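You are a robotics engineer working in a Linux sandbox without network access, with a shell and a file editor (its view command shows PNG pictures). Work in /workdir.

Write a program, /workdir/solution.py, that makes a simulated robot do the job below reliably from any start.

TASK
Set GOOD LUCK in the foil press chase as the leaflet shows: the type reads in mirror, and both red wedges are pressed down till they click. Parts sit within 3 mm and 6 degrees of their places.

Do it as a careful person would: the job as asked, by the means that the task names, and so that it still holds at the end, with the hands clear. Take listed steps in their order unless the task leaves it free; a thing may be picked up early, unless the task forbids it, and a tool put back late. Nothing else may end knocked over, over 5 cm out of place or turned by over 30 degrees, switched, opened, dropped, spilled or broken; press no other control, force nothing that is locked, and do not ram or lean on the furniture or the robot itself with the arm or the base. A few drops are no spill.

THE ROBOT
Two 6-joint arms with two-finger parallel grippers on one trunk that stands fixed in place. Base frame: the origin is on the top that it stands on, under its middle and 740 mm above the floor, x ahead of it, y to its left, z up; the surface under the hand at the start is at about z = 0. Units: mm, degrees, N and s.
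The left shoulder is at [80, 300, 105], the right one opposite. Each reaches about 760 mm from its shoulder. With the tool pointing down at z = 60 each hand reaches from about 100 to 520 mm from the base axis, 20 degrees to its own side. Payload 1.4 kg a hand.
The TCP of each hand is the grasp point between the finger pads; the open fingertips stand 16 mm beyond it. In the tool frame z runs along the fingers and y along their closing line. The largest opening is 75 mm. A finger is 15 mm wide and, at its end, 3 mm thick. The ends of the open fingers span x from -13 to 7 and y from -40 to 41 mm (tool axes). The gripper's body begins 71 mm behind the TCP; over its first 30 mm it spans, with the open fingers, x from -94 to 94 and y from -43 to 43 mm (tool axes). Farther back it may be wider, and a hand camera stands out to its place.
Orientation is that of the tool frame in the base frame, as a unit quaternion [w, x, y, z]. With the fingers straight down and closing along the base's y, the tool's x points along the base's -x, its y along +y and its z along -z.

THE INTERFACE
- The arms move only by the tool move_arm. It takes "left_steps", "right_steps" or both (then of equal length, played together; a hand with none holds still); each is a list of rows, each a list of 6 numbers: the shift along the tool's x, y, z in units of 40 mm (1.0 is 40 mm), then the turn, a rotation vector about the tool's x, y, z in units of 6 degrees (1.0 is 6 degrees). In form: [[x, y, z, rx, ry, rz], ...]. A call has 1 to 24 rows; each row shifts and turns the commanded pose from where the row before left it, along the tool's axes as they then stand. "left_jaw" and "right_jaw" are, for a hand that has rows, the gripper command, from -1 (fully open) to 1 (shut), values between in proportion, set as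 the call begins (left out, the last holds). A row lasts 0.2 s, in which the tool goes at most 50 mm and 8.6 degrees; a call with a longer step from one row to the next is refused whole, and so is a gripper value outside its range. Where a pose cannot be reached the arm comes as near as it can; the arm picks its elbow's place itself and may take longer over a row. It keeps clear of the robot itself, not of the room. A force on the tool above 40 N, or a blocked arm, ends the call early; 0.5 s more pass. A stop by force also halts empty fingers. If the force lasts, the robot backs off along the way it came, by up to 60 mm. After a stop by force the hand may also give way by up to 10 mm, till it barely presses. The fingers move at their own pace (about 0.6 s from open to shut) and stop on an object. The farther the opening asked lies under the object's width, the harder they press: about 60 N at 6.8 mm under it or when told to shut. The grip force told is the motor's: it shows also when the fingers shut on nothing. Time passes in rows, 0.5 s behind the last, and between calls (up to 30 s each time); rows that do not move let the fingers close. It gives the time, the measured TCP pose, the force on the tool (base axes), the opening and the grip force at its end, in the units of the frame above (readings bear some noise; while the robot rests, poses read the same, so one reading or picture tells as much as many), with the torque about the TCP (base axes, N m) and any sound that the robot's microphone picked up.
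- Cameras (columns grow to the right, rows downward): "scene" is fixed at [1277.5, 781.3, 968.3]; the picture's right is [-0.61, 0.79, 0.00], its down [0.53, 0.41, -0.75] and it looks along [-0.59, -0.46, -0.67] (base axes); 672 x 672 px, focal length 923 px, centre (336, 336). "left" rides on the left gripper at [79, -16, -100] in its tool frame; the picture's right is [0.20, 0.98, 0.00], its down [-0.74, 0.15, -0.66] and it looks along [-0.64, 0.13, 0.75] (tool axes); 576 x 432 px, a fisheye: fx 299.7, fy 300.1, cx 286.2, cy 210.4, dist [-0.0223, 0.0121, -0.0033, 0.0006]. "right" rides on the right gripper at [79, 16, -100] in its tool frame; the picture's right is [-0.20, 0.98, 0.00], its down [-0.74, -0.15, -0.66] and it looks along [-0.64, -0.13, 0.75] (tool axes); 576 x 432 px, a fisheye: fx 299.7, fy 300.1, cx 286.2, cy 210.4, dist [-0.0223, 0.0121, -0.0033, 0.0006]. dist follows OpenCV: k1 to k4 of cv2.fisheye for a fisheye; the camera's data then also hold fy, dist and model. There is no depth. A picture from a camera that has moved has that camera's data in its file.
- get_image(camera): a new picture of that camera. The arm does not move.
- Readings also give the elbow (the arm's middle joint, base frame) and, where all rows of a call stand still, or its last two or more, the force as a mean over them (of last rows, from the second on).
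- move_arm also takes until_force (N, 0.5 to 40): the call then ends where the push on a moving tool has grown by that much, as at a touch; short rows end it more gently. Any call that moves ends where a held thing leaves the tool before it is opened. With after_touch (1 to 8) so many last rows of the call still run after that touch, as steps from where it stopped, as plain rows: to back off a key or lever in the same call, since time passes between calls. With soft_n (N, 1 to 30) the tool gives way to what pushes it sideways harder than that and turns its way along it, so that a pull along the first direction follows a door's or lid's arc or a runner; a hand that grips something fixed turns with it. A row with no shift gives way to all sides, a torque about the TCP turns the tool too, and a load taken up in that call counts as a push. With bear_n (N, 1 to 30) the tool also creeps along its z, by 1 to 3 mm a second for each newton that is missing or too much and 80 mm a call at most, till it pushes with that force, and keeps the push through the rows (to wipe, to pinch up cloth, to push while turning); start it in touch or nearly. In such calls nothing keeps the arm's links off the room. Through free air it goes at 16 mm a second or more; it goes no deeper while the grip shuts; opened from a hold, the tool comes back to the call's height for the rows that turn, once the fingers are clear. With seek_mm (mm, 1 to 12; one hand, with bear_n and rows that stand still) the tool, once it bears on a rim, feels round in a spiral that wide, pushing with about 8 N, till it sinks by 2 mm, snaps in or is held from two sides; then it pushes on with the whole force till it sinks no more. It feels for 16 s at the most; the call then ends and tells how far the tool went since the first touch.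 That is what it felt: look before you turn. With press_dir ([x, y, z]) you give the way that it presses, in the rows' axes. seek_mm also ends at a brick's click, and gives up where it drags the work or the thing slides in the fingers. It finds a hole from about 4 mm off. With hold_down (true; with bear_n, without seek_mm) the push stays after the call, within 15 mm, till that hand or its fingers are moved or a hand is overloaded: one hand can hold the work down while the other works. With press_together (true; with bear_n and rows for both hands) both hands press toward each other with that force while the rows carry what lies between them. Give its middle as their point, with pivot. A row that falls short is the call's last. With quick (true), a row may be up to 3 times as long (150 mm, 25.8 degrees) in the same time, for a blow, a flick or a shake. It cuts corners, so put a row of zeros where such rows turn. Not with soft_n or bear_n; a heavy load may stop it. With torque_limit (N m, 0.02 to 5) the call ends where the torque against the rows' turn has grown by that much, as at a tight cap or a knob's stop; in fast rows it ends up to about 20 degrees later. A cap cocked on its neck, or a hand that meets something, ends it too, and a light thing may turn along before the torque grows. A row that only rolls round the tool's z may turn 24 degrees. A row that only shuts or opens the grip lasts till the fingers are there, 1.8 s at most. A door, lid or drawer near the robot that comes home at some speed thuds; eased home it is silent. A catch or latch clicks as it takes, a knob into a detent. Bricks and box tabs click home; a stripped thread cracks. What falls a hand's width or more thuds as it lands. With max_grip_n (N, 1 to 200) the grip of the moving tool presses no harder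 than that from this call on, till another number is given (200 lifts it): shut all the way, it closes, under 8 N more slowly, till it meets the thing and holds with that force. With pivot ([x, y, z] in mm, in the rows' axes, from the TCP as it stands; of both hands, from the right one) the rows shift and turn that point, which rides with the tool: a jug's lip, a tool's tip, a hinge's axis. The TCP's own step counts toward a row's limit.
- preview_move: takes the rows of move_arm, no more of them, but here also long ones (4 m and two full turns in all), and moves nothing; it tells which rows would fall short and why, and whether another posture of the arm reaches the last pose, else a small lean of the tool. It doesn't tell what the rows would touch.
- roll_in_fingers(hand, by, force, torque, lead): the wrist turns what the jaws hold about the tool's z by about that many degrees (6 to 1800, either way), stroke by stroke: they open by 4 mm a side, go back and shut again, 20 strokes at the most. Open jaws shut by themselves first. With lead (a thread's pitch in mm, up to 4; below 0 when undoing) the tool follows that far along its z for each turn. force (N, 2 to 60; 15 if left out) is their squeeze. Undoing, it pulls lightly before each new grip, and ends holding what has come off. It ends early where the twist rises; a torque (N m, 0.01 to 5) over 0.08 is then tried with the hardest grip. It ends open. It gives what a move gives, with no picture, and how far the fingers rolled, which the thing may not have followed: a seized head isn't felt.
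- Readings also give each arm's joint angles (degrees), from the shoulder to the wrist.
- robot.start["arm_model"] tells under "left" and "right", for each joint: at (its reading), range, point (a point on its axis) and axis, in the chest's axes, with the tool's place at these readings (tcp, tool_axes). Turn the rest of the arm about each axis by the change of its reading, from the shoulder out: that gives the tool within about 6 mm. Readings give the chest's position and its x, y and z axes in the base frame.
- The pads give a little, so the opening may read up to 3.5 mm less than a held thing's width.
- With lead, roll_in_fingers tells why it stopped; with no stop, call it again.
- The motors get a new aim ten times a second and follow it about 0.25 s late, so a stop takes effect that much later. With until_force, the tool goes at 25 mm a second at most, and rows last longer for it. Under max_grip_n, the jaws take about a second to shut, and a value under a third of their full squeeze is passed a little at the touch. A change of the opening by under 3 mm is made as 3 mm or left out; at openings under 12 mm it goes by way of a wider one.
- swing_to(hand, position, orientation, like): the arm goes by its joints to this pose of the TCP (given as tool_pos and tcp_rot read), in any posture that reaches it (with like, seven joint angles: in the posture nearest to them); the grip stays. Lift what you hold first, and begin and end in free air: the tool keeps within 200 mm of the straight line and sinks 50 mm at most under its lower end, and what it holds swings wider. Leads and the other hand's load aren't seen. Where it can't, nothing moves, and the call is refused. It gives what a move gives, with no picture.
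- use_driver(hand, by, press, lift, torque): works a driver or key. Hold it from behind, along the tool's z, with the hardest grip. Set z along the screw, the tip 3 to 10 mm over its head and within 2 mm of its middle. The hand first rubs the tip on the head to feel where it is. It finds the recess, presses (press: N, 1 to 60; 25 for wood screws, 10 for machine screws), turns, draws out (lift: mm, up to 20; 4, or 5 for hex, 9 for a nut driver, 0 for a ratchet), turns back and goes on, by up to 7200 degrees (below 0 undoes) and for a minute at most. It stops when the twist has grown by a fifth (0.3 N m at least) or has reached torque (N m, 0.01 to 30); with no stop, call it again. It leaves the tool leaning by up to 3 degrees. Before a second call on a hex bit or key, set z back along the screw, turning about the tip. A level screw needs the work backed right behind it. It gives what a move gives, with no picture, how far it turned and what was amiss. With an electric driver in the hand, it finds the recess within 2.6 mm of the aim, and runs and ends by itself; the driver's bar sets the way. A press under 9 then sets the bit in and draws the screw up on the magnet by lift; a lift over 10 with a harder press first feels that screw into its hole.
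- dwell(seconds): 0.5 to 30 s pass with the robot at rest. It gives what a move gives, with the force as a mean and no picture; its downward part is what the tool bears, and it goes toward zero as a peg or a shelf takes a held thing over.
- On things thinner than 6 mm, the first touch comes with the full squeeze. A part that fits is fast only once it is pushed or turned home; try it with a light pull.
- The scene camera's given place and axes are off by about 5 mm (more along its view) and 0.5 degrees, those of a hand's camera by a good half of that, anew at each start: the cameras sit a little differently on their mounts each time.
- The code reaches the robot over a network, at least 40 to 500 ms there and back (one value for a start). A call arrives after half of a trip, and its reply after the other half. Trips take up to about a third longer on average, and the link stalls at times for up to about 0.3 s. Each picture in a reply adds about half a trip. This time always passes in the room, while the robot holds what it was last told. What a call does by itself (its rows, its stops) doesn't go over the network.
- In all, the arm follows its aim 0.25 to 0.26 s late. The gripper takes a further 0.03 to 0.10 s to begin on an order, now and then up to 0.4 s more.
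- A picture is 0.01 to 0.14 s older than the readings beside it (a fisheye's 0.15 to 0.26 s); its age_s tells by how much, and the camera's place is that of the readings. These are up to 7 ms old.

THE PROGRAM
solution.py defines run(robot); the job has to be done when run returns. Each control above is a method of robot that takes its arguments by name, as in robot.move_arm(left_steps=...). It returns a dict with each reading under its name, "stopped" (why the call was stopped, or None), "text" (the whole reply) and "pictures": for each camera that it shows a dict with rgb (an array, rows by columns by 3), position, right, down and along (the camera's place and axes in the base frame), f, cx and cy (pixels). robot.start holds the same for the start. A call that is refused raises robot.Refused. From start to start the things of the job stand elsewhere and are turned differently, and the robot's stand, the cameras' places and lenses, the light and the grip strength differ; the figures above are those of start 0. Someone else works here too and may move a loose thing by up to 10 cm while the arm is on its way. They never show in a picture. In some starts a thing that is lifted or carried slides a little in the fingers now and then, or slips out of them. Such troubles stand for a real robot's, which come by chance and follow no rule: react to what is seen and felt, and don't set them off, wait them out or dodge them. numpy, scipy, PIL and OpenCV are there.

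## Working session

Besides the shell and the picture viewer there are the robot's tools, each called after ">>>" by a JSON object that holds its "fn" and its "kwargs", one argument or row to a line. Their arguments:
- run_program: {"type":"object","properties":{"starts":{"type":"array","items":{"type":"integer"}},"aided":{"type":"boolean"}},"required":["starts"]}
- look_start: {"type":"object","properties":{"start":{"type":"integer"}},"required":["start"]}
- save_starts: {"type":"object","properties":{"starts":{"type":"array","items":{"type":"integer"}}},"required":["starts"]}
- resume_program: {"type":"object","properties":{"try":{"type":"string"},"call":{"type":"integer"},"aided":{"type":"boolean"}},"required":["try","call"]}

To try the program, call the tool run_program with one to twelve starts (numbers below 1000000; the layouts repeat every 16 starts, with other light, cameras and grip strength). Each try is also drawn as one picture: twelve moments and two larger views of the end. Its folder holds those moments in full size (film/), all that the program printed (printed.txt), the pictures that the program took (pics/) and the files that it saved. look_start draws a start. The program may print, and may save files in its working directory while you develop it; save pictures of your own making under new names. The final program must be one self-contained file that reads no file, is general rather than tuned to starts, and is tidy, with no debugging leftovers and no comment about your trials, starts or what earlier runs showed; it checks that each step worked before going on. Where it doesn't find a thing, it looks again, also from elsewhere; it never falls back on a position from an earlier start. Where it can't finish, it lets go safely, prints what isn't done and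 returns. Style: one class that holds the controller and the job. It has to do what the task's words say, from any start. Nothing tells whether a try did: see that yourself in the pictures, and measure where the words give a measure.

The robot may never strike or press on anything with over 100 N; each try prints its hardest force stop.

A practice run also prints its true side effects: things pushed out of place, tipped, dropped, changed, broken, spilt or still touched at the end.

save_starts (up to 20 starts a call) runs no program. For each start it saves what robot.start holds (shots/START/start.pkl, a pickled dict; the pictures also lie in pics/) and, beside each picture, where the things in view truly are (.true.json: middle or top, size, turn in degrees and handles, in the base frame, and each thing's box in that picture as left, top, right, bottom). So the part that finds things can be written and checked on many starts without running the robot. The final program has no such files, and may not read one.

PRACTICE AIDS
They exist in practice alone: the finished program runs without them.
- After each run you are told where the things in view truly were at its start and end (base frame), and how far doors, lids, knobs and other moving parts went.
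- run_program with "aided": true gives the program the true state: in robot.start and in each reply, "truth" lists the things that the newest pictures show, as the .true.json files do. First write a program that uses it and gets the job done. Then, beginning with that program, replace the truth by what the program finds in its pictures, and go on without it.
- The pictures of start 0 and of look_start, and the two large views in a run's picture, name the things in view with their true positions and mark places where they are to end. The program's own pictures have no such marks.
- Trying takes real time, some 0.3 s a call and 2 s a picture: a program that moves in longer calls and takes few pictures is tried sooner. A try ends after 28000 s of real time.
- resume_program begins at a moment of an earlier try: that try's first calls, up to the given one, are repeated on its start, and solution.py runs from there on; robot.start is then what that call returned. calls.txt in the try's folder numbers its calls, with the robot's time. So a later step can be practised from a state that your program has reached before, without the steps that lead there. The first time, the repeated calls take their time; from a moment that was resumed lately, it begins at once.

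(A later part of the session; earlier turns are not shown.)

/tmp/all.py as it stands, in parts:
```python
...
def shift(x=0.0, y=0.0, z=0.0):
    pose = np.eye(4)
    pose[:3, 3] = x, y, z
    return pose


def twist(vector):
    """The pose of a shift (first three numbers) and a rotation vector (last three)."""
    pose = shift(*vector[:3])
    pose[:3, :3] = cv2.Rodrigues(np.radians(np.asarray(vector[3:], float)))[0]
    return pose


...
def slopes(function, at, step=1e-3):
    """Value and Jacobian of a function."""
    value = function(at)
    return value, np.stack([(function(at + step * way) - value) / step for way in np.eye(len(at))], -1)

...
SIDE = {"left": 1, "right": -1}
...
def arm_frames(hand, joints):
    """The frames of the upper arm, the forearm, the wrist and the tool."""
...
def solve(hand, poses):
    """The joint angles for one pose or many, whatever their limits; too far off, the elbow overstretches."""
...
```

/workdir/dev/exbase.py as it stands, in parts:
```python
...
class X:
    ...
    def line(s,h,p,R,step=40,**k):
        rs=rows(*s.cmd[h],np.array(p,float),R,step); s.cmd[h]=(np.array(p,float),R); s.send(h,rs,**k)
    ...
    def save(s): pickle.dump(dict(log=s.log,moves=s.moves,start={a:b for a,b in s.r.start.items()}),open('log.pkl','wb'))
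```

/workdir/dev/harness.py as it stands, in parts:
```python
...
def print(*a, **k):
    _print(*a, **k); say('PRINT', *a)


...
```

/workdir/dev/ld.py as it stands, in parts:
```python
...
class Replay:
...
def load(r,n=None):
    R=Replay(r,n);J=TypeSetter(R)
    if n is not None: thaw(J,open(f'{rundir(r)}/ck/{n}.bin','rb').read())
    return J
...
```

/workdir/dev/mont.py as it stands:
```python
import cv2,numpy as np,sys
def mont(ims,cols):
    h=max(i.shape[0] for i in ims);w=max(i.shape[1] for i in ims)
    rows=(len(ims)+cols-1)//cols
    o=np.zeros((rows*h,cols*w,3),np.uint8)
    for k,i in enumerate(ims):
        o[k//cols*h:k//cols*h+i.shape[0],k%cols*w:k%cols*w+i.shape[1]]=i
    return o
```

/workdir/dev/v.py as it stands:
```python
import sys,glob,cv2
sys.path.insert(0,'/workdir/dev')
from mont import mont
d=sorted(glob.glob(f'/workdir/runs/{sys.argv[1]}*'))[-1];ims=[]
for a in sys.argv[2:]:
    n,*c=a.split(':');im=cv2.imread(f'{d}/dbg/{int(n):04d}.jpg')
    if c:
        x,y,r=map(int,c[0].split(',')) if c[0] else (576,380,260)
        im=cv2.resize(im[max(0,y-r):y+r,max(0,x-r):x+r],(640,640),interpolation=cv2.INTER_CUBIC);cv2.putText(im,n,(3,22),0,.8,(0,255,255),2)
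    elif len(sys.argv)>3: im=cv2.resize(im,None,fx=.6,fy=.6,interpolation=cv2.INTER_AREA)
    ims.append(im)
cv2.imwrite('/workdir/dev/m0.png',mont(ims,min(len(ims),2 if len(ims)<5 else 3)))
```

```bash
cd /workdir && for s in 37 38; do echo == $s; sed -n '/> set_part wedge/,$p' runs/019_start$s/trace.txt | grep -E 'stage|SEATED|raised|!!|set_part|> grip|put_aside|STOP|lock|heard|< insert' | cut -c1-120 | head -62; done
```

```text
== 37
[613] 932s > set_part wedge [-51.  22.   6.]h0
[616] 940s > grip <wedge> <right lean -40 seats False n 2 skew 0 goal [180. -25.]>
[633] 965s > grip <wedge> <left lean -90 seats False n 3 skew 0 goal [385.  94.]>
[651] 999s > grip <wedge> <left lean -40 seats False n 2 skew 0 goal [380.  50.]>
[668] 1028s > grip <wedge> <right lean 15 seats True n 1 skew 0 goal [307.  99.]>
    [679] stage wedge at [-2.7 -2.  17.9 -7.1 -0.2 -0.3] F [ 0.   0.1 -0.1] open 24.1
    [681] stage wedge at [-3.  -1.7 17.1 -7.4 -0.3 -0.1] F [-1.8  1.2  0.4] open 24.1
    [682] stage wedge at [-0.4 -2.3  9.5 -7.3 -0.2 -0.2] F [-2.   1.2  0.6] open 24.1
    [683] stage wedge at [-0.6  7.7 12.5 -6.9  0.4 -0.1] F [ 1.5 -2.1 -0.1] open 24.1
    [684] stage wedge at [-0.7  6.6  8.4  0.1  0.2 -0.2] F [-1.5  2.3  0.3] open 24.1
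    [685] stage wedge at [-0.7  6.6  8.3  0.3  0.2 -0.3] F [-2.8  3.5  2.8] open 24.1
    [688] stage wedge at [-2.2 -1.4 18.1 -7.2  0.2 -0.3] F [-7.3  3.7  1.9] open 24.1
    [690] stage wedge at [-3.3 -2.4 16.6 -7.3  0.  -0.2] F [-1.4  1.5 -0.2] open 24.1
    [691] stage wedge at [-0.6 -3.1  9.5 -7.3  0.  -0.3] F [-1.4  1.7 -0.5] open 24.1
    [692] stage wedge at [-0.7  7.8 11.9 -6.8  0.4 -0.5] F [ 1.2 -1.9 -1.4] open 24.1
    [693] stage wedge at [-1.2  6.   8.1  0.2  0.7 -0.1] F [-1.6  1.4  1.6] open 24.1
    [694] stage wedge at [-1.3  5.8  8.   0.2  0.5 -0.1] F [-3.4  2.   3. ] open 24.1
[698] < insert False cpu 2.8
[698] 1081s > grip <wedge> <right lean 15 seats True n 1 skew 0 goal [307.  99.]>
    [709] stage wedge at [-2.9 -0.8 19.7 -6.9  0.2 -0.1] F [ 4.1 -2.9 -1.9] open 24.7
    [711] stage wedge at [-2.1 -1.4 16.4 -7.3 -0.5  0.1] F [-1.1 -0.2 -1.2] open 24.7
    [712] stage wedge at [-1.1 -0.6  8.8 -7.1 -0.   0.1] F [-1.9  0.   0.8] open 24.7
    [713] stage wedge at [-0.6  7.6 11.7 -7.   0.4  0.2] F [ 4.5 -3.8 -2. ] open 24.7
    [714] stage wedge at [-2.2  6.   8.  -0.   0.7 -0.2] F [-2.4  1.7  0.9] open 24.7
    [715] stage wedge at [-2.4  5.8  7.9  0.1  0.9 -0.1] F [-1.2  0.9  0.9] open 24.7
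[719] < insert False cpu 1.8
[719] 1113s > grip <wedge> <right lean 15 seats True n 1 skew 0 goal [307.  99.]>
    [730] stage wedge at [-2.5 -1.2 18.8 -7.   0.3  0.1] F [-2.4  1.9  0.1] open 24.5
    [732] stage wedge at [-2.6 -1.4 16.6 -7.5 -0.2  0.1] F [-1.6  1.  -0.2] open 24.5
    [733] stage wedge at [-0.1 -0.2 10.  -7.3 -0.   0.1] F [-3.1  1.6 -0.2] open 24.5
    [734] stage wedge at [-0.3  8.6 12.3 -7.2  0.5 -0. ] F [ 0.8 -1.5  0. ] open 24.5
    [735] stage wedge at [-1.5  6.8  8.2 -0.1  0.7 -0.1] F [-1.4  1.2  0.3] open 24.5
    [736] stage wedge at [-1.6  6.7  8.1  0.   0.8 -0.1] F [-1.9  2.8  2.2] open 24.5
    [739] stage wedge at [-2.4 -1.5 22.1 -7.   0.3  0.1] F [ 0.6 -0.5  0.9] open 24.5
    [741] stage wedge at [-2.6 -0.5 21.6 -7.1  0.8 -0.1] F [-3.9  3.3  0.2] open 24.5
    [742] stage wedge at [-1.5  0.1 10.3 -7.2  0.7 -0.1] F [-1.6  0.7  0. ] open 24.5
    [743] stage wedge at [-1.   8.7 11.7 -7.3  0.7 -0.1] F [ 1.  -2.7 -0.1] open 24.5
    [744] stage wedge at [-1.1  6.9  7.3 -0.1  0.9 -0.2] F [ 4.6 -1.9 -1.5] open 24.5
    [745] stage wedge at [-1.8  6.2  7.6 -0.1  1.  -0.3] F [-2.7  2.5  1.4] open 24.5
[754] < insert True cpu 4.7
[754] < set_part <wedge> cpu 41.6
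[754] SEATED wedge [-0.8 -0.  -0.2  0.2  1.8  4.3]
[754] 1168s > lock <wedge> 0
[768] 1194s > lock <wedge> 1
[780] 1210s > lock <wedge> 2
== 38
[355] 536s > set_part wedge [-51.  22.   6.]h0
[355] 536s > grip <wedge> <right lean 90 seats False n 3 skew 0 goal [ 380. -190.]>
[371] 563s > grip <wedge> <right lean 90 seats False n 3 skew 0 goal [ 380. -160.]>
[387] 601s > grip <wedge> <left lean -40 seats False n 2 skew 0 goal [355. -75.]>
  [394] STOPPED stopped in row 7 (left hand): the held thing left the tool; the commanded pose is now the measured one
[394] !! the wedge slipped out of the fingers
[394] 612s > grip <wedge> <right nip [ 0.  6. -3.] z [-0.02 -0.01  1.  ] skew -3 stroke [-18. -68.   0.]>
[407] 652s > grip <wedge> <left lean -40 seats False n 2 skew 0 goal [305. -50.]>
[423] 682s > grip <wedge> <right lean -0 seats True n 1 skew 0 goal [ 305. -152.]>
    [435] stage wedge at [-1.7  1.4 17.7 -6.2  0.1 -0.2] F [-2.9  3.5  1.2] open 24.3
    [437] stage wedge at [-0.8  1.3 16.9 -6.2 -0.1 -0.3] F [-0.3 -0.3  0.3] open 24.3
    [438] stage wedge at [ 0.9  1.1 10.7 -6.2 -0.1 -0.3] F [-0.4 -0.4  0.1] open 24.3
    [439] stage wedge at [ 2.5  2.5  9.3 -7.8 -0.3 -0.1] F [ 0.5 -3.3  0.2] open 24.3
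    [440] stage wedge at [ 1.6  1.4  4.9 -0.8  0.3  0. ] F [-0.8  0.2  1.3] open 24.3
    [441] stage wedge at [ 0.7  1.1  1.9 -0.6  0.6  0. ] F [-0.8  1.6 -0.4] open 24.3
[445] < insert True cpu 1.5
[445] < set_part <wedge> cpu 51.6
[445] SEATED wedge [ 1.5  0.1  2.   0.2 -1.7 -0.1]
[445] 719s > lock <wedge> 0
  [458] STOPPED stopped in row 4 (right hand): the force on the tool passed its limit at 42 N (the readings are from aft
[459] 736s > lock <wedge> 1
  [467] heard snap
[468] 747s > set_part wedge [-51. -22.   6.]h0
[468] 747s > grip <wedge> <right nip [ 6. -0.  0.] z [-0.    0.01  1.  ] skew 2 stroke [ 4. 70.  0.]>
[481] 786s > grip <wedge> <right nip [-0.  8. -4.] z [0.03 0.01 1.  ] skew 1 stroke [-17. -68.   0.]>
[493] 824s > grip <wedge> <right nip [ 0. -4.  1.] z [-0.02 -0.05  1.  ] skew 2 stroke [ 4. 70.  0.]>
[504] 855s > grip <wedge> <right nip [0. 8. 1.] z [-0.    0.01  1.  ] skew 2 stroke [ -9. -69.   0.]>
[515] 888s > grip <wedge> <right nip [-0.  9.  4.] z [0.   0.04 1.  ] skew -5 stroke [ 1. 70.  0.]>
[527] 918s > grip <wedge> <right nip [-1.  9. -2.] z [ 0.04 -0.09  0.99] skew -3 stroke [  3. -70.   0.]>
[538] 950s > grip <wedge> <right nip [  0. -12.  -1.] z [-0.02  0.12  0.99] skew 3 stroke [32. 62.  0.]>
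[549] 983s > grip <wedge> <right nip [ 6. -0.  0.] z [-0.08  0.02  1.  ] skew -1 stroke [  2. -70.   0.]>
[561] 1021s > grip <wedge> <right nip [-0. -4. -3.] z [0.  0.1 1. ] skew -4 stroke [-20.  67.   0.]>
[573] 1056s > grip <wedge> <right nip [ 0.  8. -5.] z [-0.01 -0.    1.  ] skew 1 stroke [  7. -70.   0.]>
[584] 1090s > grip <wedge> <right nip [ 0.  1. -0.] z [-0.01  0.05  1.  ] skew -1 stroke [-21.  67.   0.]>
[595] 1122s > grip <wedge> <right nip [ 3. -0.  1.] z [-0.01  0.02  1.  ] skew -0 stroke [ 14. -69.   0.]>
[605] 1156s > grip <wedge> <right nip [-0. -0.  2.] z [ 0.01 -0.02  1.  ] skew -1 stroke [ 13. -69.   0.]>
[615] 1189s > grip <wedge> <right lean -0 seats True n 1 skew 0 goal [ 261. -152.]>
[622] ! set_part raised it did not get into its seat
```

```bash
cd /workdir && cat > dev/t_k.py <<'EOF'
def rd(r,h):
    w,x,y,z=r[h+'_tcp_rot'];p=shift(*r[h+'_tool_pos']);p[:3,:3]=Rotation.from_quat([x,y,z,w]).as_matrix();return p
def jac(h,q):
    T=arm_frames(h,q)[3]
    def f(a):
        P=arm_frames(h,a)[3];return np.r_[(P-T)[:3,3]/1000,Rotation.from_matrix(P[:3,:3]@T[:3,:3].T).as_rotvec()]
    return slopes(f,q)[1]*180/np.pi
for run in sys.argv[1:]:
    R=Replay(run);cmd={h:rd(R.log[0][2],h) for h in SIDE};D={h:[] for h in SIDE}
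    for n,(nm,k,r) in enumerate(R.log):
        if nm!='move_arm' or isinstance(r,tuple): continue
        for h in SIDE:
            if h+'_steps' in k:
                for row in k[h+'_steps']: cmd[h]=cmd[h]@twist(np.array(row)*[40,40,40,6,6,6])
                if r['stopped']: cmd[h]=rd(r,h);continue
                q=solve(h,rd(r,h));e=solve(h,cmd[h])-q
                tau=jac(h,q).T@np.r_[r[h+'_wrist_force'],r[h+'_wrist_torque']]
                D[h].append(np.r_[n,e,tau,r[h+'_wrist_force']])
    for h in SIDE:
        d=np.array(D[h]);np.save(f'/tmp/k_{run}_{h}.npy',d)
        if len(d)<20: continue
        dd=np.diff(d,axis=0);dd=dd[(dd[:,0]==1)]
        print(run,h,len(dd),'med e',np.median(d[:,1:7],0).round(2),'mad',np.median(np.abs(d[:,1:7]-np.median(d[:,1:7],0)),0).round(2))
        print('    kp Nm/rad',np.array([-np.polyfit(np.radians(dd[:,1+j]),dd[:,7+j],1)[0] for j in range(6)]).round(1),'corr',np.array([np.corrcoef(dd[:,1+j],dd[:,7+j])[0,1] for j in range(6)]).round(2))
EOF
dev/py dev/t_k.py 019_start33 019_start34 019_start35 019_start37 019_start38 019_start45
```

```text
019_start33 left 82 med e [ 0.06 -0.06  0.34 -0.38  0.04  0.06] mad [0.17 0.16 0.27 0.19 0.17 0.21]
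    kp Nm/rad [46.3 12.9 90.2  3.7  7.2  6.5] corr [-0.49 -0.12 -0.8  -0.08 -0.3  -0.51]
019_start33 right 124 med e [-0.04 -0.04 -0.02  0.09 -0.15  0.  ] mad [0.1  0.23 0.3  0.26 0.19 0.11]
    kp Nm/rad [63.4 71.  70.5  6.3 15.5  7.9] corr [-0.6  -0.81 -0.72 -0.17 -0.48 -0.38]
019_start34 left 81 med e [-0.   -0.04 -0.05 -0.07  0.06 -0.03] mad [0.13 0.22 0.31 0.28 0.2  0.15]
    kp Nm/rad [46.1 -2.6 75.1  0.7 10.   5.6] corr [-0.48  0.02 -0.7  -0.01 -0.44 -0.43]
019_start34 right 216 med e [ 0.11 -0.13  0.79 -0.99  0.07  0.04] mad [0.12 0.27 0.44 0.45 0.15 0.15]
    kp Nm/rad [55.9 71.7 89.9  4.4 10.2  1.6] corr [-0.43 -0.91 -0.64 -0.14 -0.47 -0.07]
019_start35 left 8 med e [ 0.21  0.17 -0.19 -0.08  0.14  0.02] mad [0.1  0.2  0.17 0.22 0.13 0.22]
    kp Nm/rad [ 29.4  -2.4 119.4 -89.7 -23.2  -1.4] corr [-0.5   0.02 -0.39  0.54  0.5   0.1 ]
019_start35 right 195 med e [-0.14 -0.01 -0.06 -0.    0.02 -0.11] mad [0.13 0.28 0.28 0.29 0.22 0.23]
    kp Nm/rad [52.7 25.7 58.8  9.2 12.8  7.3] corr [-0.66 -0.35 -0.64 -0.18 -0.45 -0.41]
019_start37 left 103 med e [ 0.29  0.03  0.16 -0.21  0.08  0.31] mad [0.19 0.24 0.3  0.3  0.15 0.22]
    kp Nm/rad [48.6 76.3 79.4  7.4  4.6  9.4] corr [-0.6  -0.96 -0.92 -0.44 -0.15 -0.58]
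019_start37 right 272 med e [ 0.74 -1.24  2.03 -1.01  0.44  0.69] mad [0.33 0.85 1.05 0.7  0.34 0.33]
    kp Nm/rad [45.4 21.7 60.1 10.6  6.4  8.3] corr [-0.51 -0.23 -0.47 -0.16 -0.28 -0.49]
019_start38 right 272 med e [ 0.07 -0.02  0.22 -0.2   0.09  0.04] mad [0.14 0.36 0.41 0.59 0.34 0.18]
    kp Nm/rad [35.  35.1 34.  16.5  9.2  5. ] corr [-0.56 -0.5  -0.38 -0.35 -0.43 -0.37]
019_start45 left 169 med e [-0.25 -0.19 -0.06  0.26 -0.13 -0.17] mad [0.19 0.24 0.33 0.35 0.2  0.18]
    kp Nm/rad [46.7  8.2 54.3 18.3  5.9  5.6] corr [-0.44 -0.09 -0.43 -0.28 -0.26 -0.4 ]
```

```bash
cd /workdir && cat > dev/t_k2.py <<'EOF'
def rd(r,h):
    w,x,y,z=r[h+'_tcp_rot'];p=shift(*r[h+'_tool_pos']);p[:3,:3]=Rotation.from_quat([x,y,z,w]).as_matrix();return p
im=np.full((250*6,1800,3),255,np.uint8);row=0
for run,h in [('019_start34','right'),('019_start37','right'),('019_start38','right'),('019_start35','right'),('019_start45','left'),('019_start33','left')]:
    R=Replay(run);cmd=rd(R.log[0][2],h);y0=125+250*row;row+=1;last=None
    cv2.line(im,(0,y0),(1800,y0),(0,0,0));cv2.putText(im,run+h,(3,y0-100),0,.6,(0,0,0))
    for d in (-10,-5,5,10): cv2.line(im,(0,y0+10*d),(1800,y0+10*d),(220,220,220))
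    for n,(nm,k,r) in enumerate(R.log):
        if nm!='move_arm' or isinstance(r,tuple) or h+'_steps' not in k: continue
        for q in k[h+'_steps']: cmd=cmd@twist(np.array(q)*[40,40,40,6,6,6])
        if r['stopped']: cmd=rd(r,h);cv2.line(im,(2*n,y0-100),(2*n,y0+100),(255,0,255))
        e=(rd(r,h)-cmd)[:3,3]
        for v,c in zip(e,((0,0,255),(0,160,0),(255,0,0))): cv2.circle(im,(2*n,int(y0-10*np.clip(v,-12,12))),2,c,-1)
        if 'short' in r['text'] or 'reach' in r['text']: cv2.line(im,(2*n,y0-100),(2*n,y0+100),(0,200,200));print(run,n,r['text'][:200])
for n in range(0,900,100): cv2.putText(im,str(n),(2*n,1495),0,.5,(0,0,0))
cv2.imwrite('/workdir/dev/m0.png',im)
print(R.log[20][2]['text'] if R.log[20][0]=='move_arm' else R.log[21][2]['text'])
EOF
W=900 dev/py dev/t_k2.py
```

```text
every row is in reach
```

View /workdir/dev/m0.png

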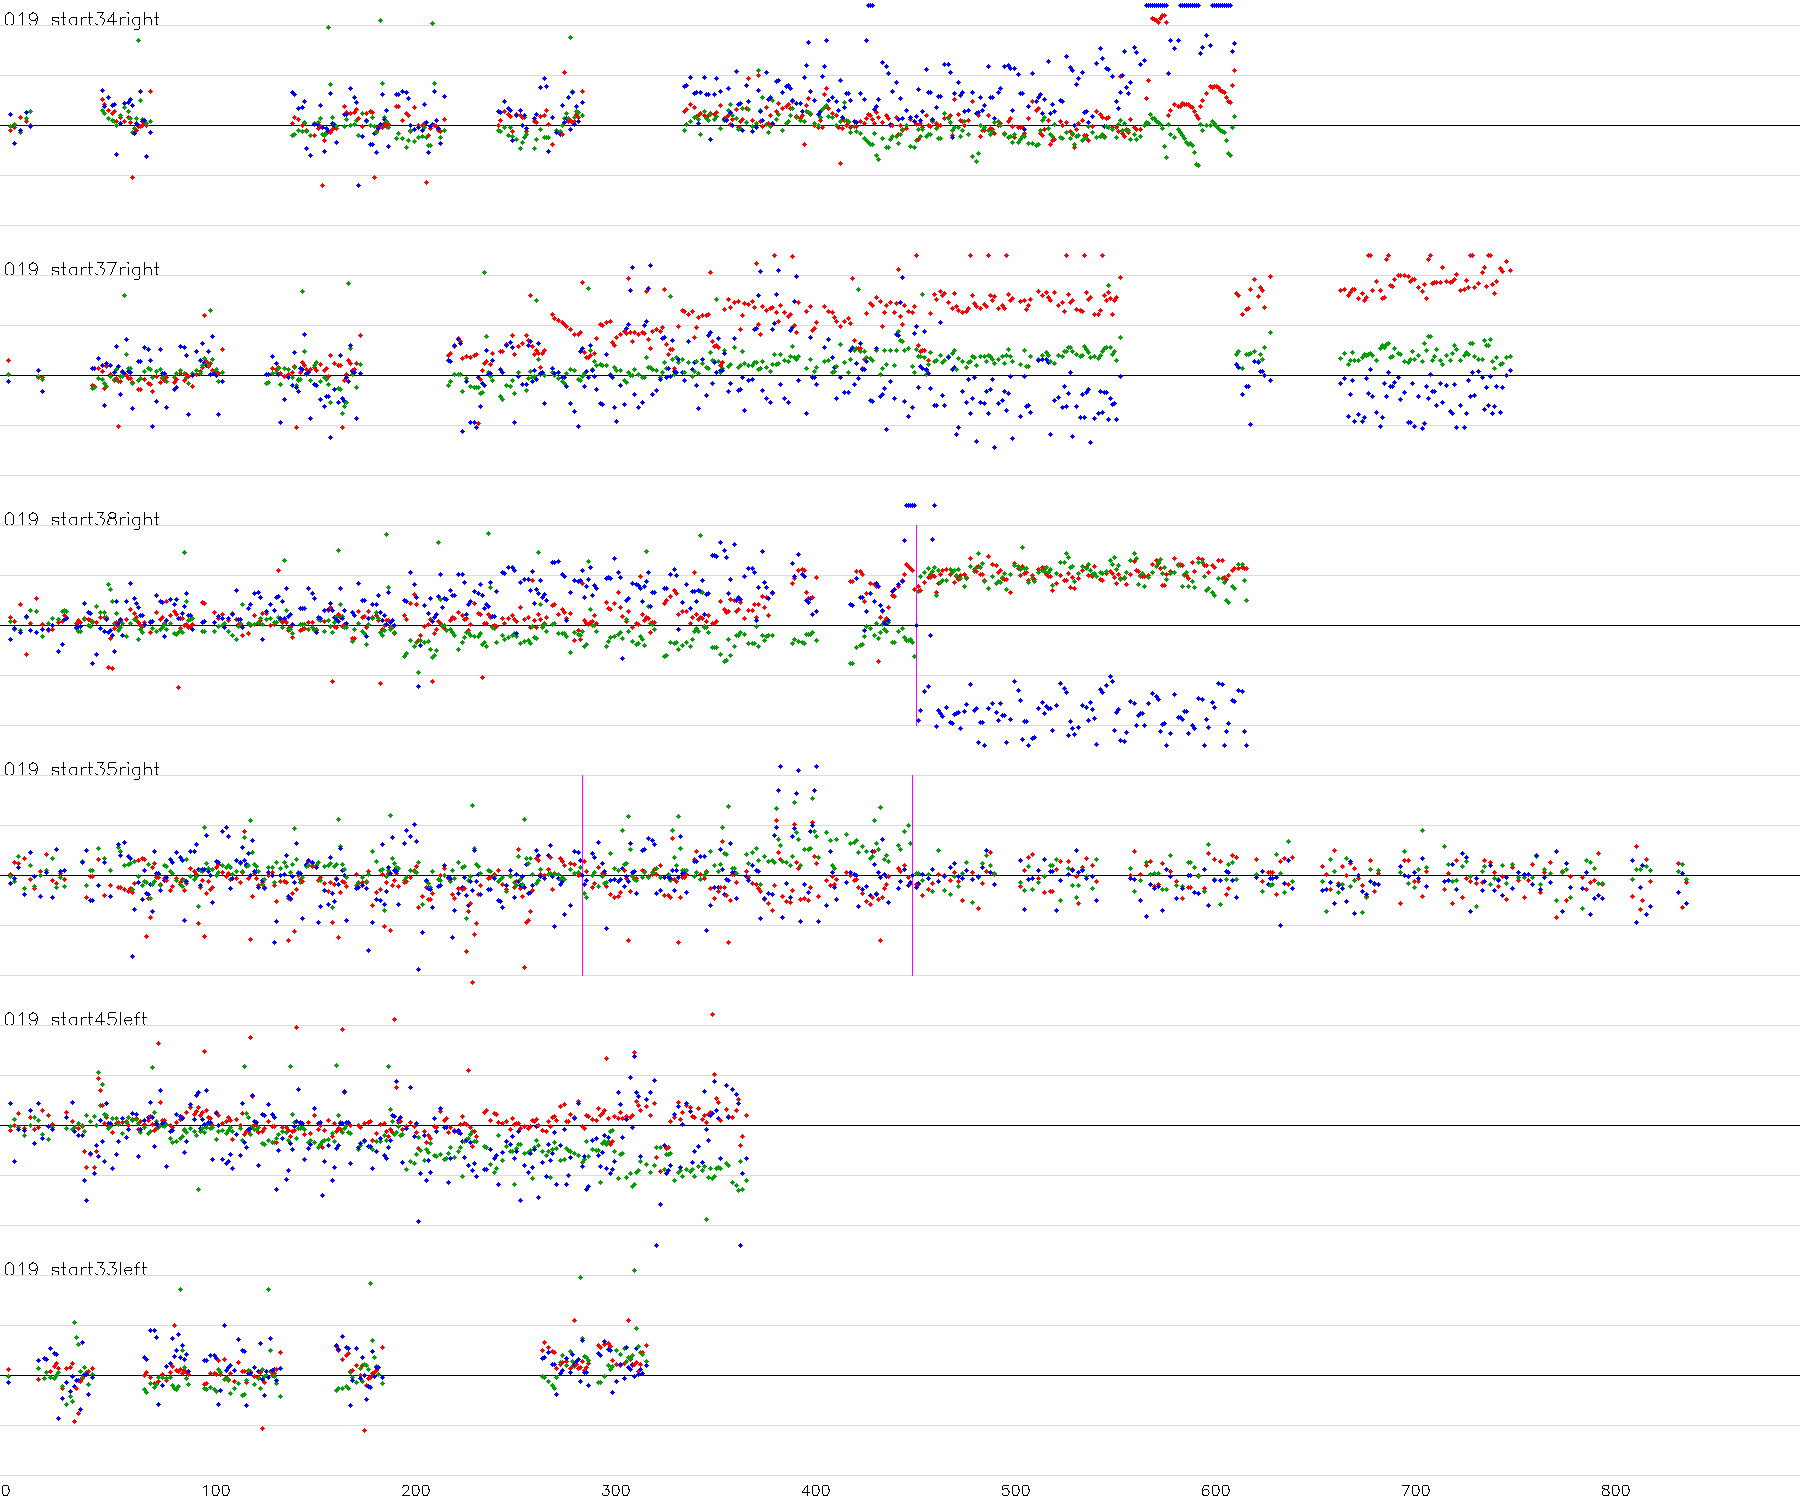

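```bash
cd /workdir && cat > dev/t_k3.py <<'EOF'
for f in sorted(glob.glob('/tmp/k_019*.npy')):
    d=np.load(f)
    if len(d)<100: continue
    free=np.abs(d[:,13:16]).max(1)<3
    d=d[free];dd=np.diff(d,axis=0);dd=dd[dd[:,0]<4]
    mad=lambda x:1.48*np.median(np.abs(x-np.median(x,0)),0)
    print(f[9:-4],'raw',mad(dd[:,1:7]).round(2),'corr',mad(dd[:,1:7]+np.degrees(dd[:,7:13]/[80,80,80,10,10,10])).round(2),'tau',mad(dd[:,7:13]).round(2))
R=Replay('019_start34')
for n in range(427,438):
    nm,k,r=R.log[n]
    if nm=='move_arm': print(n,r['right_tool_pos'],r['right_wrist_force'],r['right_wrist_torque'],r['right_joint angles'])
print(R.log[435][2]['text'][:600]);print(R.log[435][1])
print(Replay('019_start38').log[458][2]['text'][:600])
EOF
W=500 dev/py dev/t_k3.py
```

```text
9_start33_left raw [0.14 0.23 0.33 0.26 0.17 0.21] corr [0.19 0.49 0.35 2.6  0.76 0.37] tau [0.27 0.4  0.8  0.36 0.15 0.07]
9_start33_right raw [0.12 0.37 0.32 0.31 0.23 0.18] corr [0.22 0.37 0.44 2.06 0.88 0.4 ] tau [0.33 0.45 0.58 0.35 0.15 0.07]
9_start34_left raw [0.13 0.23 0.41 0.4  0.24 0.21] corr [0.31 0.48 0.42 2.33 0.9  0.5 ] tau [0.39 0.49 0.63 0.36 0.15 0.07]
9_start34_right raw [0.13 0.34 0.36 0.33 0.2  0.22] corr [0.26 0.43 0.51 2.43 0.77 0.46] tau [0.32 0.4  0.67 0.44 0.14 0.08]
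9_start35_right raw [0.19 0.43 0.44 0.36 0.26 0.26] corr [0.26 0.49 0.46 2.21 0.85 0.4 ] tau [0.25 0.37 0.6  0.38 0.14 0.06]
9_start37_left raw [0.13 0.22 0.39 0.34 0.17 0.23] corr [0.25 0.42 0.36 2.15 0.98 0.47] tau [0.32 0.41 0.54 0.35 0.16 0.07]
9_start37_right raw [0.15 0.39 0.41 0.44 0.23 0.21] corr [0.28 0.5  0.51 3.06 0.83 0.37] tau [0.3  0.46 0.76 0.51 0.14 0.08]
9_start38_right raw [0.15 0.23 0.31 0.28 0.16 0.2 ] corr [0.26 0.34 0.4  1.89 0.88 0.44] tau [0.24 0.3  0.55 0.35 0.15 0.06]
9_start45_left raw [0.12 0.39 0.46 0.41 0.18 0.22] corr [0.25 0.44 0.51 3.22 0.68 0.35] tau [0.25 0.47 0.8  0.49 0.12 0.06]
427 [304.7, 65.5, 76.9] [1.0, 0.8, 0.0] [-0.03, -0.01, -0.02] [61.9, 39.3, 0.0, 62.7, 75.6, 90.4, -74.3]
428 [304.7, 65.0, 76.8] [0.6, 1.4, 0.6] [0.01, 0.0, -0.02] [61.8, 38.9, 0.0, 63.3, 75.2, 90.4, -74.6]
430 [304.9, 65.5, 61.2] [0.8, 0.2, 0.9] [-0.01, 0.04, -0.04] [61.9, 38.8, 0.0, 67.1, 71.3, 90.4, -74.6]
432 [304.5, 65.2, 54.6] [0.2, 1.8, 0.2] [0.0, 0.02, 0.02] [61.9, 38.8, 0.0, 68.6, 69.8, 90.4, -74.6]
433 [304.9, 65.2, 50.5] [1.5, 2.9, 3.8] [-0.02, 0.07, -0.02] [61.9, 38.6, 0.0, 69.9, 68.3, 90.5, -74.6]
434 [305.2, 65.1, 50.0] [2.4, 5.4, 8.7] [-0.11, 0.11, -0.01] [62.1, 38.4, 0.0, 70.4, 67.8, 91.0, -74.5]
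435 [305.1, 65.1, 49.5] [0.4, 2.3, 9.8] [-0.12, 0.1, -0.02] [62.2, 37.3, 0.0, 72.4, 65.9, 91.4, -74.4]
436 [304.6, 65.2, 47.9] [-0.4, 2.0, 13.1] [-0.16, 0.16, -0.01] [62.4, 37.2, 0.0, 73.0, 65.4, 91.8, -74.2]
437 [305.0, 63.7, 87.5] [-1.0, -2.6, -1.1] [0.03, 0.01, -0.01] [62.2, 37.0, 0.0, 64.2, 74.7, 91.6, -74.4]
clock: 759.1
left_tool_pos: [276.8, 346.0, 149.4]
left_tcp_rot: [0.017, -0.116, 0.993, -0.002]
left_wrist_force: [0.0, -0.3, -0.2]
left_wrist_torque: [-0.03, 0.01, 0.0]
left_opening: 32.8
left_gripper_force: 0.0
left_joint angles: [-12.5, -2.9, 0.0, 101.6, 79.4, 89.5, 0.8]
left_elbow: [66.0, 301.0, 368.8]
right_tool_pos: [305.1, 65.1, 49.5]
right_tcp_rot: [-0.037, 0.928, -0.37, 0.016]
right_wrist_force: [0.4, 2.3, 9.8]
right_wrist_torque: [-0.12, 0.1, -0.02]
right_opening: 0.0
right_gripper_force: 44.7
right_joint angles: [62.2, 37.3, 0.0, 72.4, 65.9, 91.4, -74.4]
right_elbow: [144.0, -141.1, 
{'right_steps': [[-0.0010556303260571553, 0.004005329152873572, 0.08320909715188832, -2.094191428779673e-05, -4.9894327676901184e-05, 1.2771047127924687e-06], [-0.001055195029343281, 0.004005146813781835, 0.08320911144995255, -2.0941914287792412e-05, -4.9894327676863006e-05, 1.2771047143895769e-06], [-0.0010547597325789582, 0.004004964474601991, 0.08320912574534249, -2.0941914287727123e-05, -4.9894327676856576e-05, 1.2771047133618437e-06], [0.0, 0.0, 0.0, 0.0, 0.0, 0.0]]}
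clock: 734.2
left_tool_pos: [282.9, 348.5, 148.1]
left_tcp_rot: [0.026, -0.088, 0.996, -0.004]
left_wrist_force: [0.2, 0.4, 0.4]
left_wrist_torque: [0.0, -0.01, -0.01]
left_opening: 39.1
left_gripper_force: 0.0
left_joint angles: [-12.4, -2.4, 0.0, 101.3, 78.3, 89.1, -2.4]
left_elbow: [69.1, 302.2, 369.0]
right_tool_pos: [306.0, -152.5, 44.3]
right_tcp_rot: [0.005, 0.711, -0.703, 0.016]
right_wrist_force: [-0.6, -0.5, 3.7]
right_wrist_torque: [-0.08, 0.04, -0.02]
right_opening: 0.0
right_gripper_force: 0.1
right_joint angles: [39.0, 11.7, 0.0, 110.6, 58.0, 91.9, -51.6]
right_elbow: [117.0, -25
```

```bash
cd /workdir && sed -n '/> set_part K/,$p' runs/019_start35/trace.txt | grep -E 'look|< |! ' | cut -c1-150 | head -24; python dev/v.py 019_start35 344:576,380,260 369:576,380,260 375:576,380,260 445:576,380,260 451:576,380,260 458
```

```text
[344] < survey <K> cpu 0.0
[344] < plan <right lean -5 seats True n 1 skew 0 goal [ 305. -216.]> cpu 1.6
  [349] look right [353.5 -54.7  66.4]h169 C - C* G* spacer* O* D* spacer* O* K U*   0.7s
  [351] look right [350.7 -55.5  28.9]h169 C - K   0.1s
[352] < grip True cpu 0.9
  [356] look right [ 302.3 -210.9   69.3]h-44 C L C* G* spacer* O* L* D* O* K^ U*   0.6s
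  [358] look right [ 298.  -210.5   47. ]h-45 C - K^   0.1s
[365] < enter True cpu 0.2
  [369] look right [ 303.8 -213.    70.3]h-45 C L C* G* spacer* O* L* D* O* K* U*   1.0s
[369] < survey <rec> cpu 0.0
[369] < insert False cpu 1.9
[369] < survey <K> cpu 0.0
[369] < plan <right lean -5 seats True n 1 skew 0 goal [ 305. -216.]> cpu 1.2
  [375] look right [ 303.7 -212.4   73.8]h-45 C L C* G* spacer* O* L* D* O* K* U*   0.8s
  [377] look right [ 303.  -212.    38.3]h-45 C -    0.1s
[379] < grip True cpu 1.0
  [383] look right [ 301.3 -211.4   68.6]h-45 C L C* G* spacer* O* L* D* O* K^ U*   0.7s
  [385] look right [ 296.2 -209.2   47.8]h-46 C - K^   0.1s
[390] < enter False cpu 0.2
  [392] look right [ 298.4 -204.9   80.3]h-45 C L C* G* spacer* O* L* D* O* K^ U*   0.5s
  [394] look right [ 295.7 -206.1   48.7]h-46 C - K^   0.1s
[399] < enter False cpu 0.2
  [401] look right [ 296.9 -204.8   79.8]h-45 C L C* G* spacer* O* L* D* O* K^ U*   0.7s
  [403] look right [ 296.4 -203.6   49. ]h-46 C - K^   0.1s[ WARN:0@0.039] global loadsave.cpp:275 findDecoder imread_('/workdir/runs/019_start35/dbg/0458.jpg'): can't open/read file: check file path/integrity
Traceback (most recent call last):
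  File "/workdir/dev/v.py", line 10, in <module>
    elif len(sys.argv)>3: im=cv2.resize(im,None,fx=.6,fy=.6,interpolation=cv2.INTER_AREA)
                             ~~~~~~~~~~^^^^^^^^^^^^^^^^^^^^^^^^^^^^^^^^^^^^^^^^^^^^^^^^^^
cv2.error: OpenCV(4.12.0) /io/opencv/modules/imgproc/src/resize.cpp:4208: error: (-215:Assertion failed) !ssize.empty() in function 'resize'
```

```bash
cd /workdir && python dev/v.py 019_start35 344:576,330,240 358:576,330,240 369:576,330,240 375:576,330,240 377:576,330,240 445:576,330,240
```

```text
(no output)
```

View /workdir/dev/m0.png

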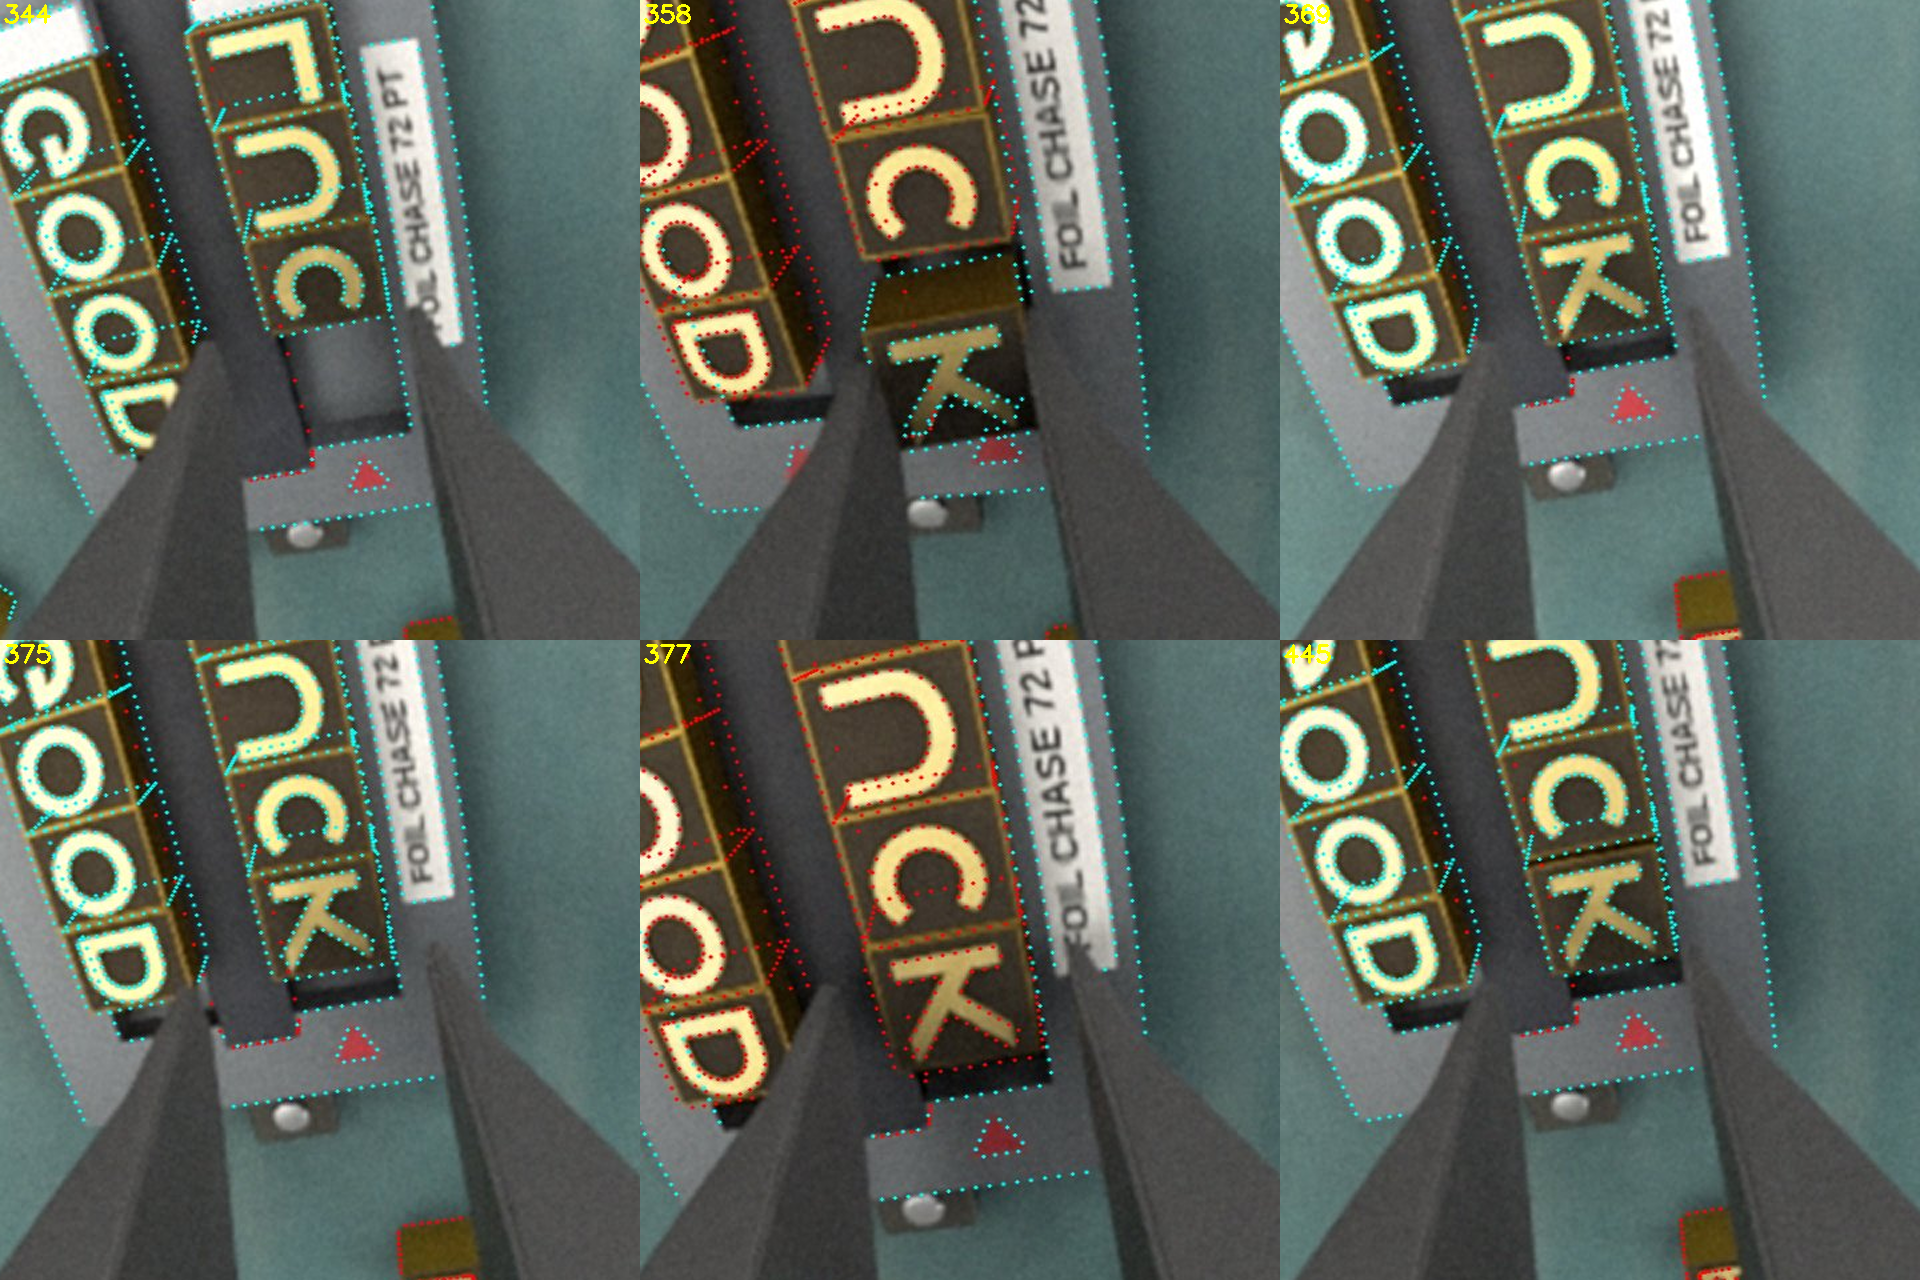

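```bash
cd /workdir && cat runs/019_start*/trace.txt | grep SEATED | sed 's/.*SEATED //' | sort | awk '{print}' | tr -d '[]' | python -c "
import sys,numpy as np,collections
D=collections.defaultdict(list)
for l in sys.stdin:
    a=l.split();D[a[0]].append([float(x) for x in a[1:]])
np.set_printoptions(precision=1,suppress=True)
for k,v in D.items(): v=np.array(v);print(k,len(v),'mean',v.mean(0),'sd',v.std(0))
"; for s in 33 34 35 37 38 45; do echo $s $(grep -c 'insert False' runs/019_start$s/trace.txt) $(grep -c 'enter False' runs/019_start$s/trace.txt) $(grep -E 'raised|!!' runs/019_start$s/trace.txt | cut -c1-80 | head -8); done; sed -n '/> set_part K/,$p' runs/019_start45/trace.txt | cut -c1-150 | head -30
```

```text
C 6 mean [-1.5 -0.1  0.7 -0.4 -1.7 -0.6] sd [0.7 0.3 0.5 0.8 1.  0.9]
D 6 mean [-1.3 -0.2  1.  -0.3 -0.7  0.2] sd [0.2 0.4 0.4 1.  0.2 0.8]
G 6 mean [-0.1  0.   0.4 -0.  -0.7  0.3] sd [0.5 0.5 0.6 0.6 0.6 0.6]
K 4 mean [-2.1  0.6  1.1  1.2 -1.4  0.5] sd [1.4 0.3 1.  1.2 0.4 0.4]
L 6 mean [-0.1  0.5  1.4  0.5  0.   0.3] sd [1.7 0.5 0.7 0.8 2.3 0.5]
O 12 mean [-0.4 -0.1  0.9 -0.3 -1.1  0.8] sd [0.8 0.3 0.6 0.6 1.  1.2]
U 6 mean [-0.3  0.1  2.  -0.3 -1.6  0.6] sd [1.7 0.4 0.7 0.6 0.6 0.5]
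bar 6 mean [ 0.2  0.2 -0.2 -0.   0.3  0.1] sd [0.5 0.7 1.2 0.9 1.2 0.2]
spacer 12 mean [-0.3 -0.1  0.5  0.8 -0.4  0.1] sd [1.1 0.5 0.5 1.2 1.1 0.7]
wedge 6 mean [ 0.3 -0.1  1.  -1.3  0.   0.4] sd [0.9 0.2 0.7 2.  1.  2.4]
33 0 1
34 0 2
35 2 3 [268] ! grip raised the arm fell short [291] !! the U slipped out of the fingers [410] ! insert raised it would not go in [456] !! the K slipped out of the fingers [842] ! set_part raised it would not go in, the K slipped out of the fingers, it
37 7 13 [400] ! insert raised it would not go in [470] ! grip raised the hand did not get down [507] ! insert raised it would not go in
38 0 0 [115] ! set_down raised no room to put it down [394] !! the wedge slipped out of the fingers [622] ! set_part raised it did not get into its seat
45 0 3 [279] ! insert raised it would not go in [309] ! grip raised the arm fell short [309] ! drag raised the arm fell short [339] ! grip raised the hand did not get down [372] ! set_down raised no room to put it down [372] ! put_aside raised no place for the K [372] ! recover raised no place for the K [372] ! put_aside raised no place for the K
[361] 673s > set_part K [-29.1 -22.    6. ]h0
[361] 673s > survey fn [443.1  169.53  16.  ] 90 8
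[361] < survey <K> cpu 0.0
[361] 673s > plan <K> [-29.1 -22.    6. ]h0 0
[361] < plan <left lean 50 seats False n 2 skew 0 goal [380. 275.]> cpu 0.8
[362] 673s > grip <K> <left lean 50 seats False n 2 skew 0 goal [380. 275.]>
  [365] look left [670.6 152.3  52.4]h-172 - - K   0.1s
  [367] look left [695.8 152.1  17.3]h-171 - - K   0.1s
[369] < grip True cpu 0.3
[370] 689s > set_down <K> [380. 275.   0.]h150
    held K True [-0.5  0.9  1.1  0.2  2.5  0.1] 
  [372] look left [363.5 241.6  53.6]h-118 - - K^   0.1s
[372] ! set_down raised no room to put it down
[372] 692s > recover
[372] 692s > put_aside <K>
[372] ! put_aside raised no place for the K
[372] ! recover raised no place for the K
[372] 692s > recover
[372] 692s > put_aside <K>
[372] ! put_aside raised no place for the K
[372] ! recover raised no place for the K
[372] 692s > recover
[372] 692s > put_aside <K>
[372] ! put_aside raised no place for the K
[372] ! recover raised no place for the K
[372] 692s > recover
[372] 692s > put_aside <K>
[372] ! put_aside raised no place for the K
[372] ! recover raised no place for the K
[372] ! set_part raised no room to put it down, no place for the K
```

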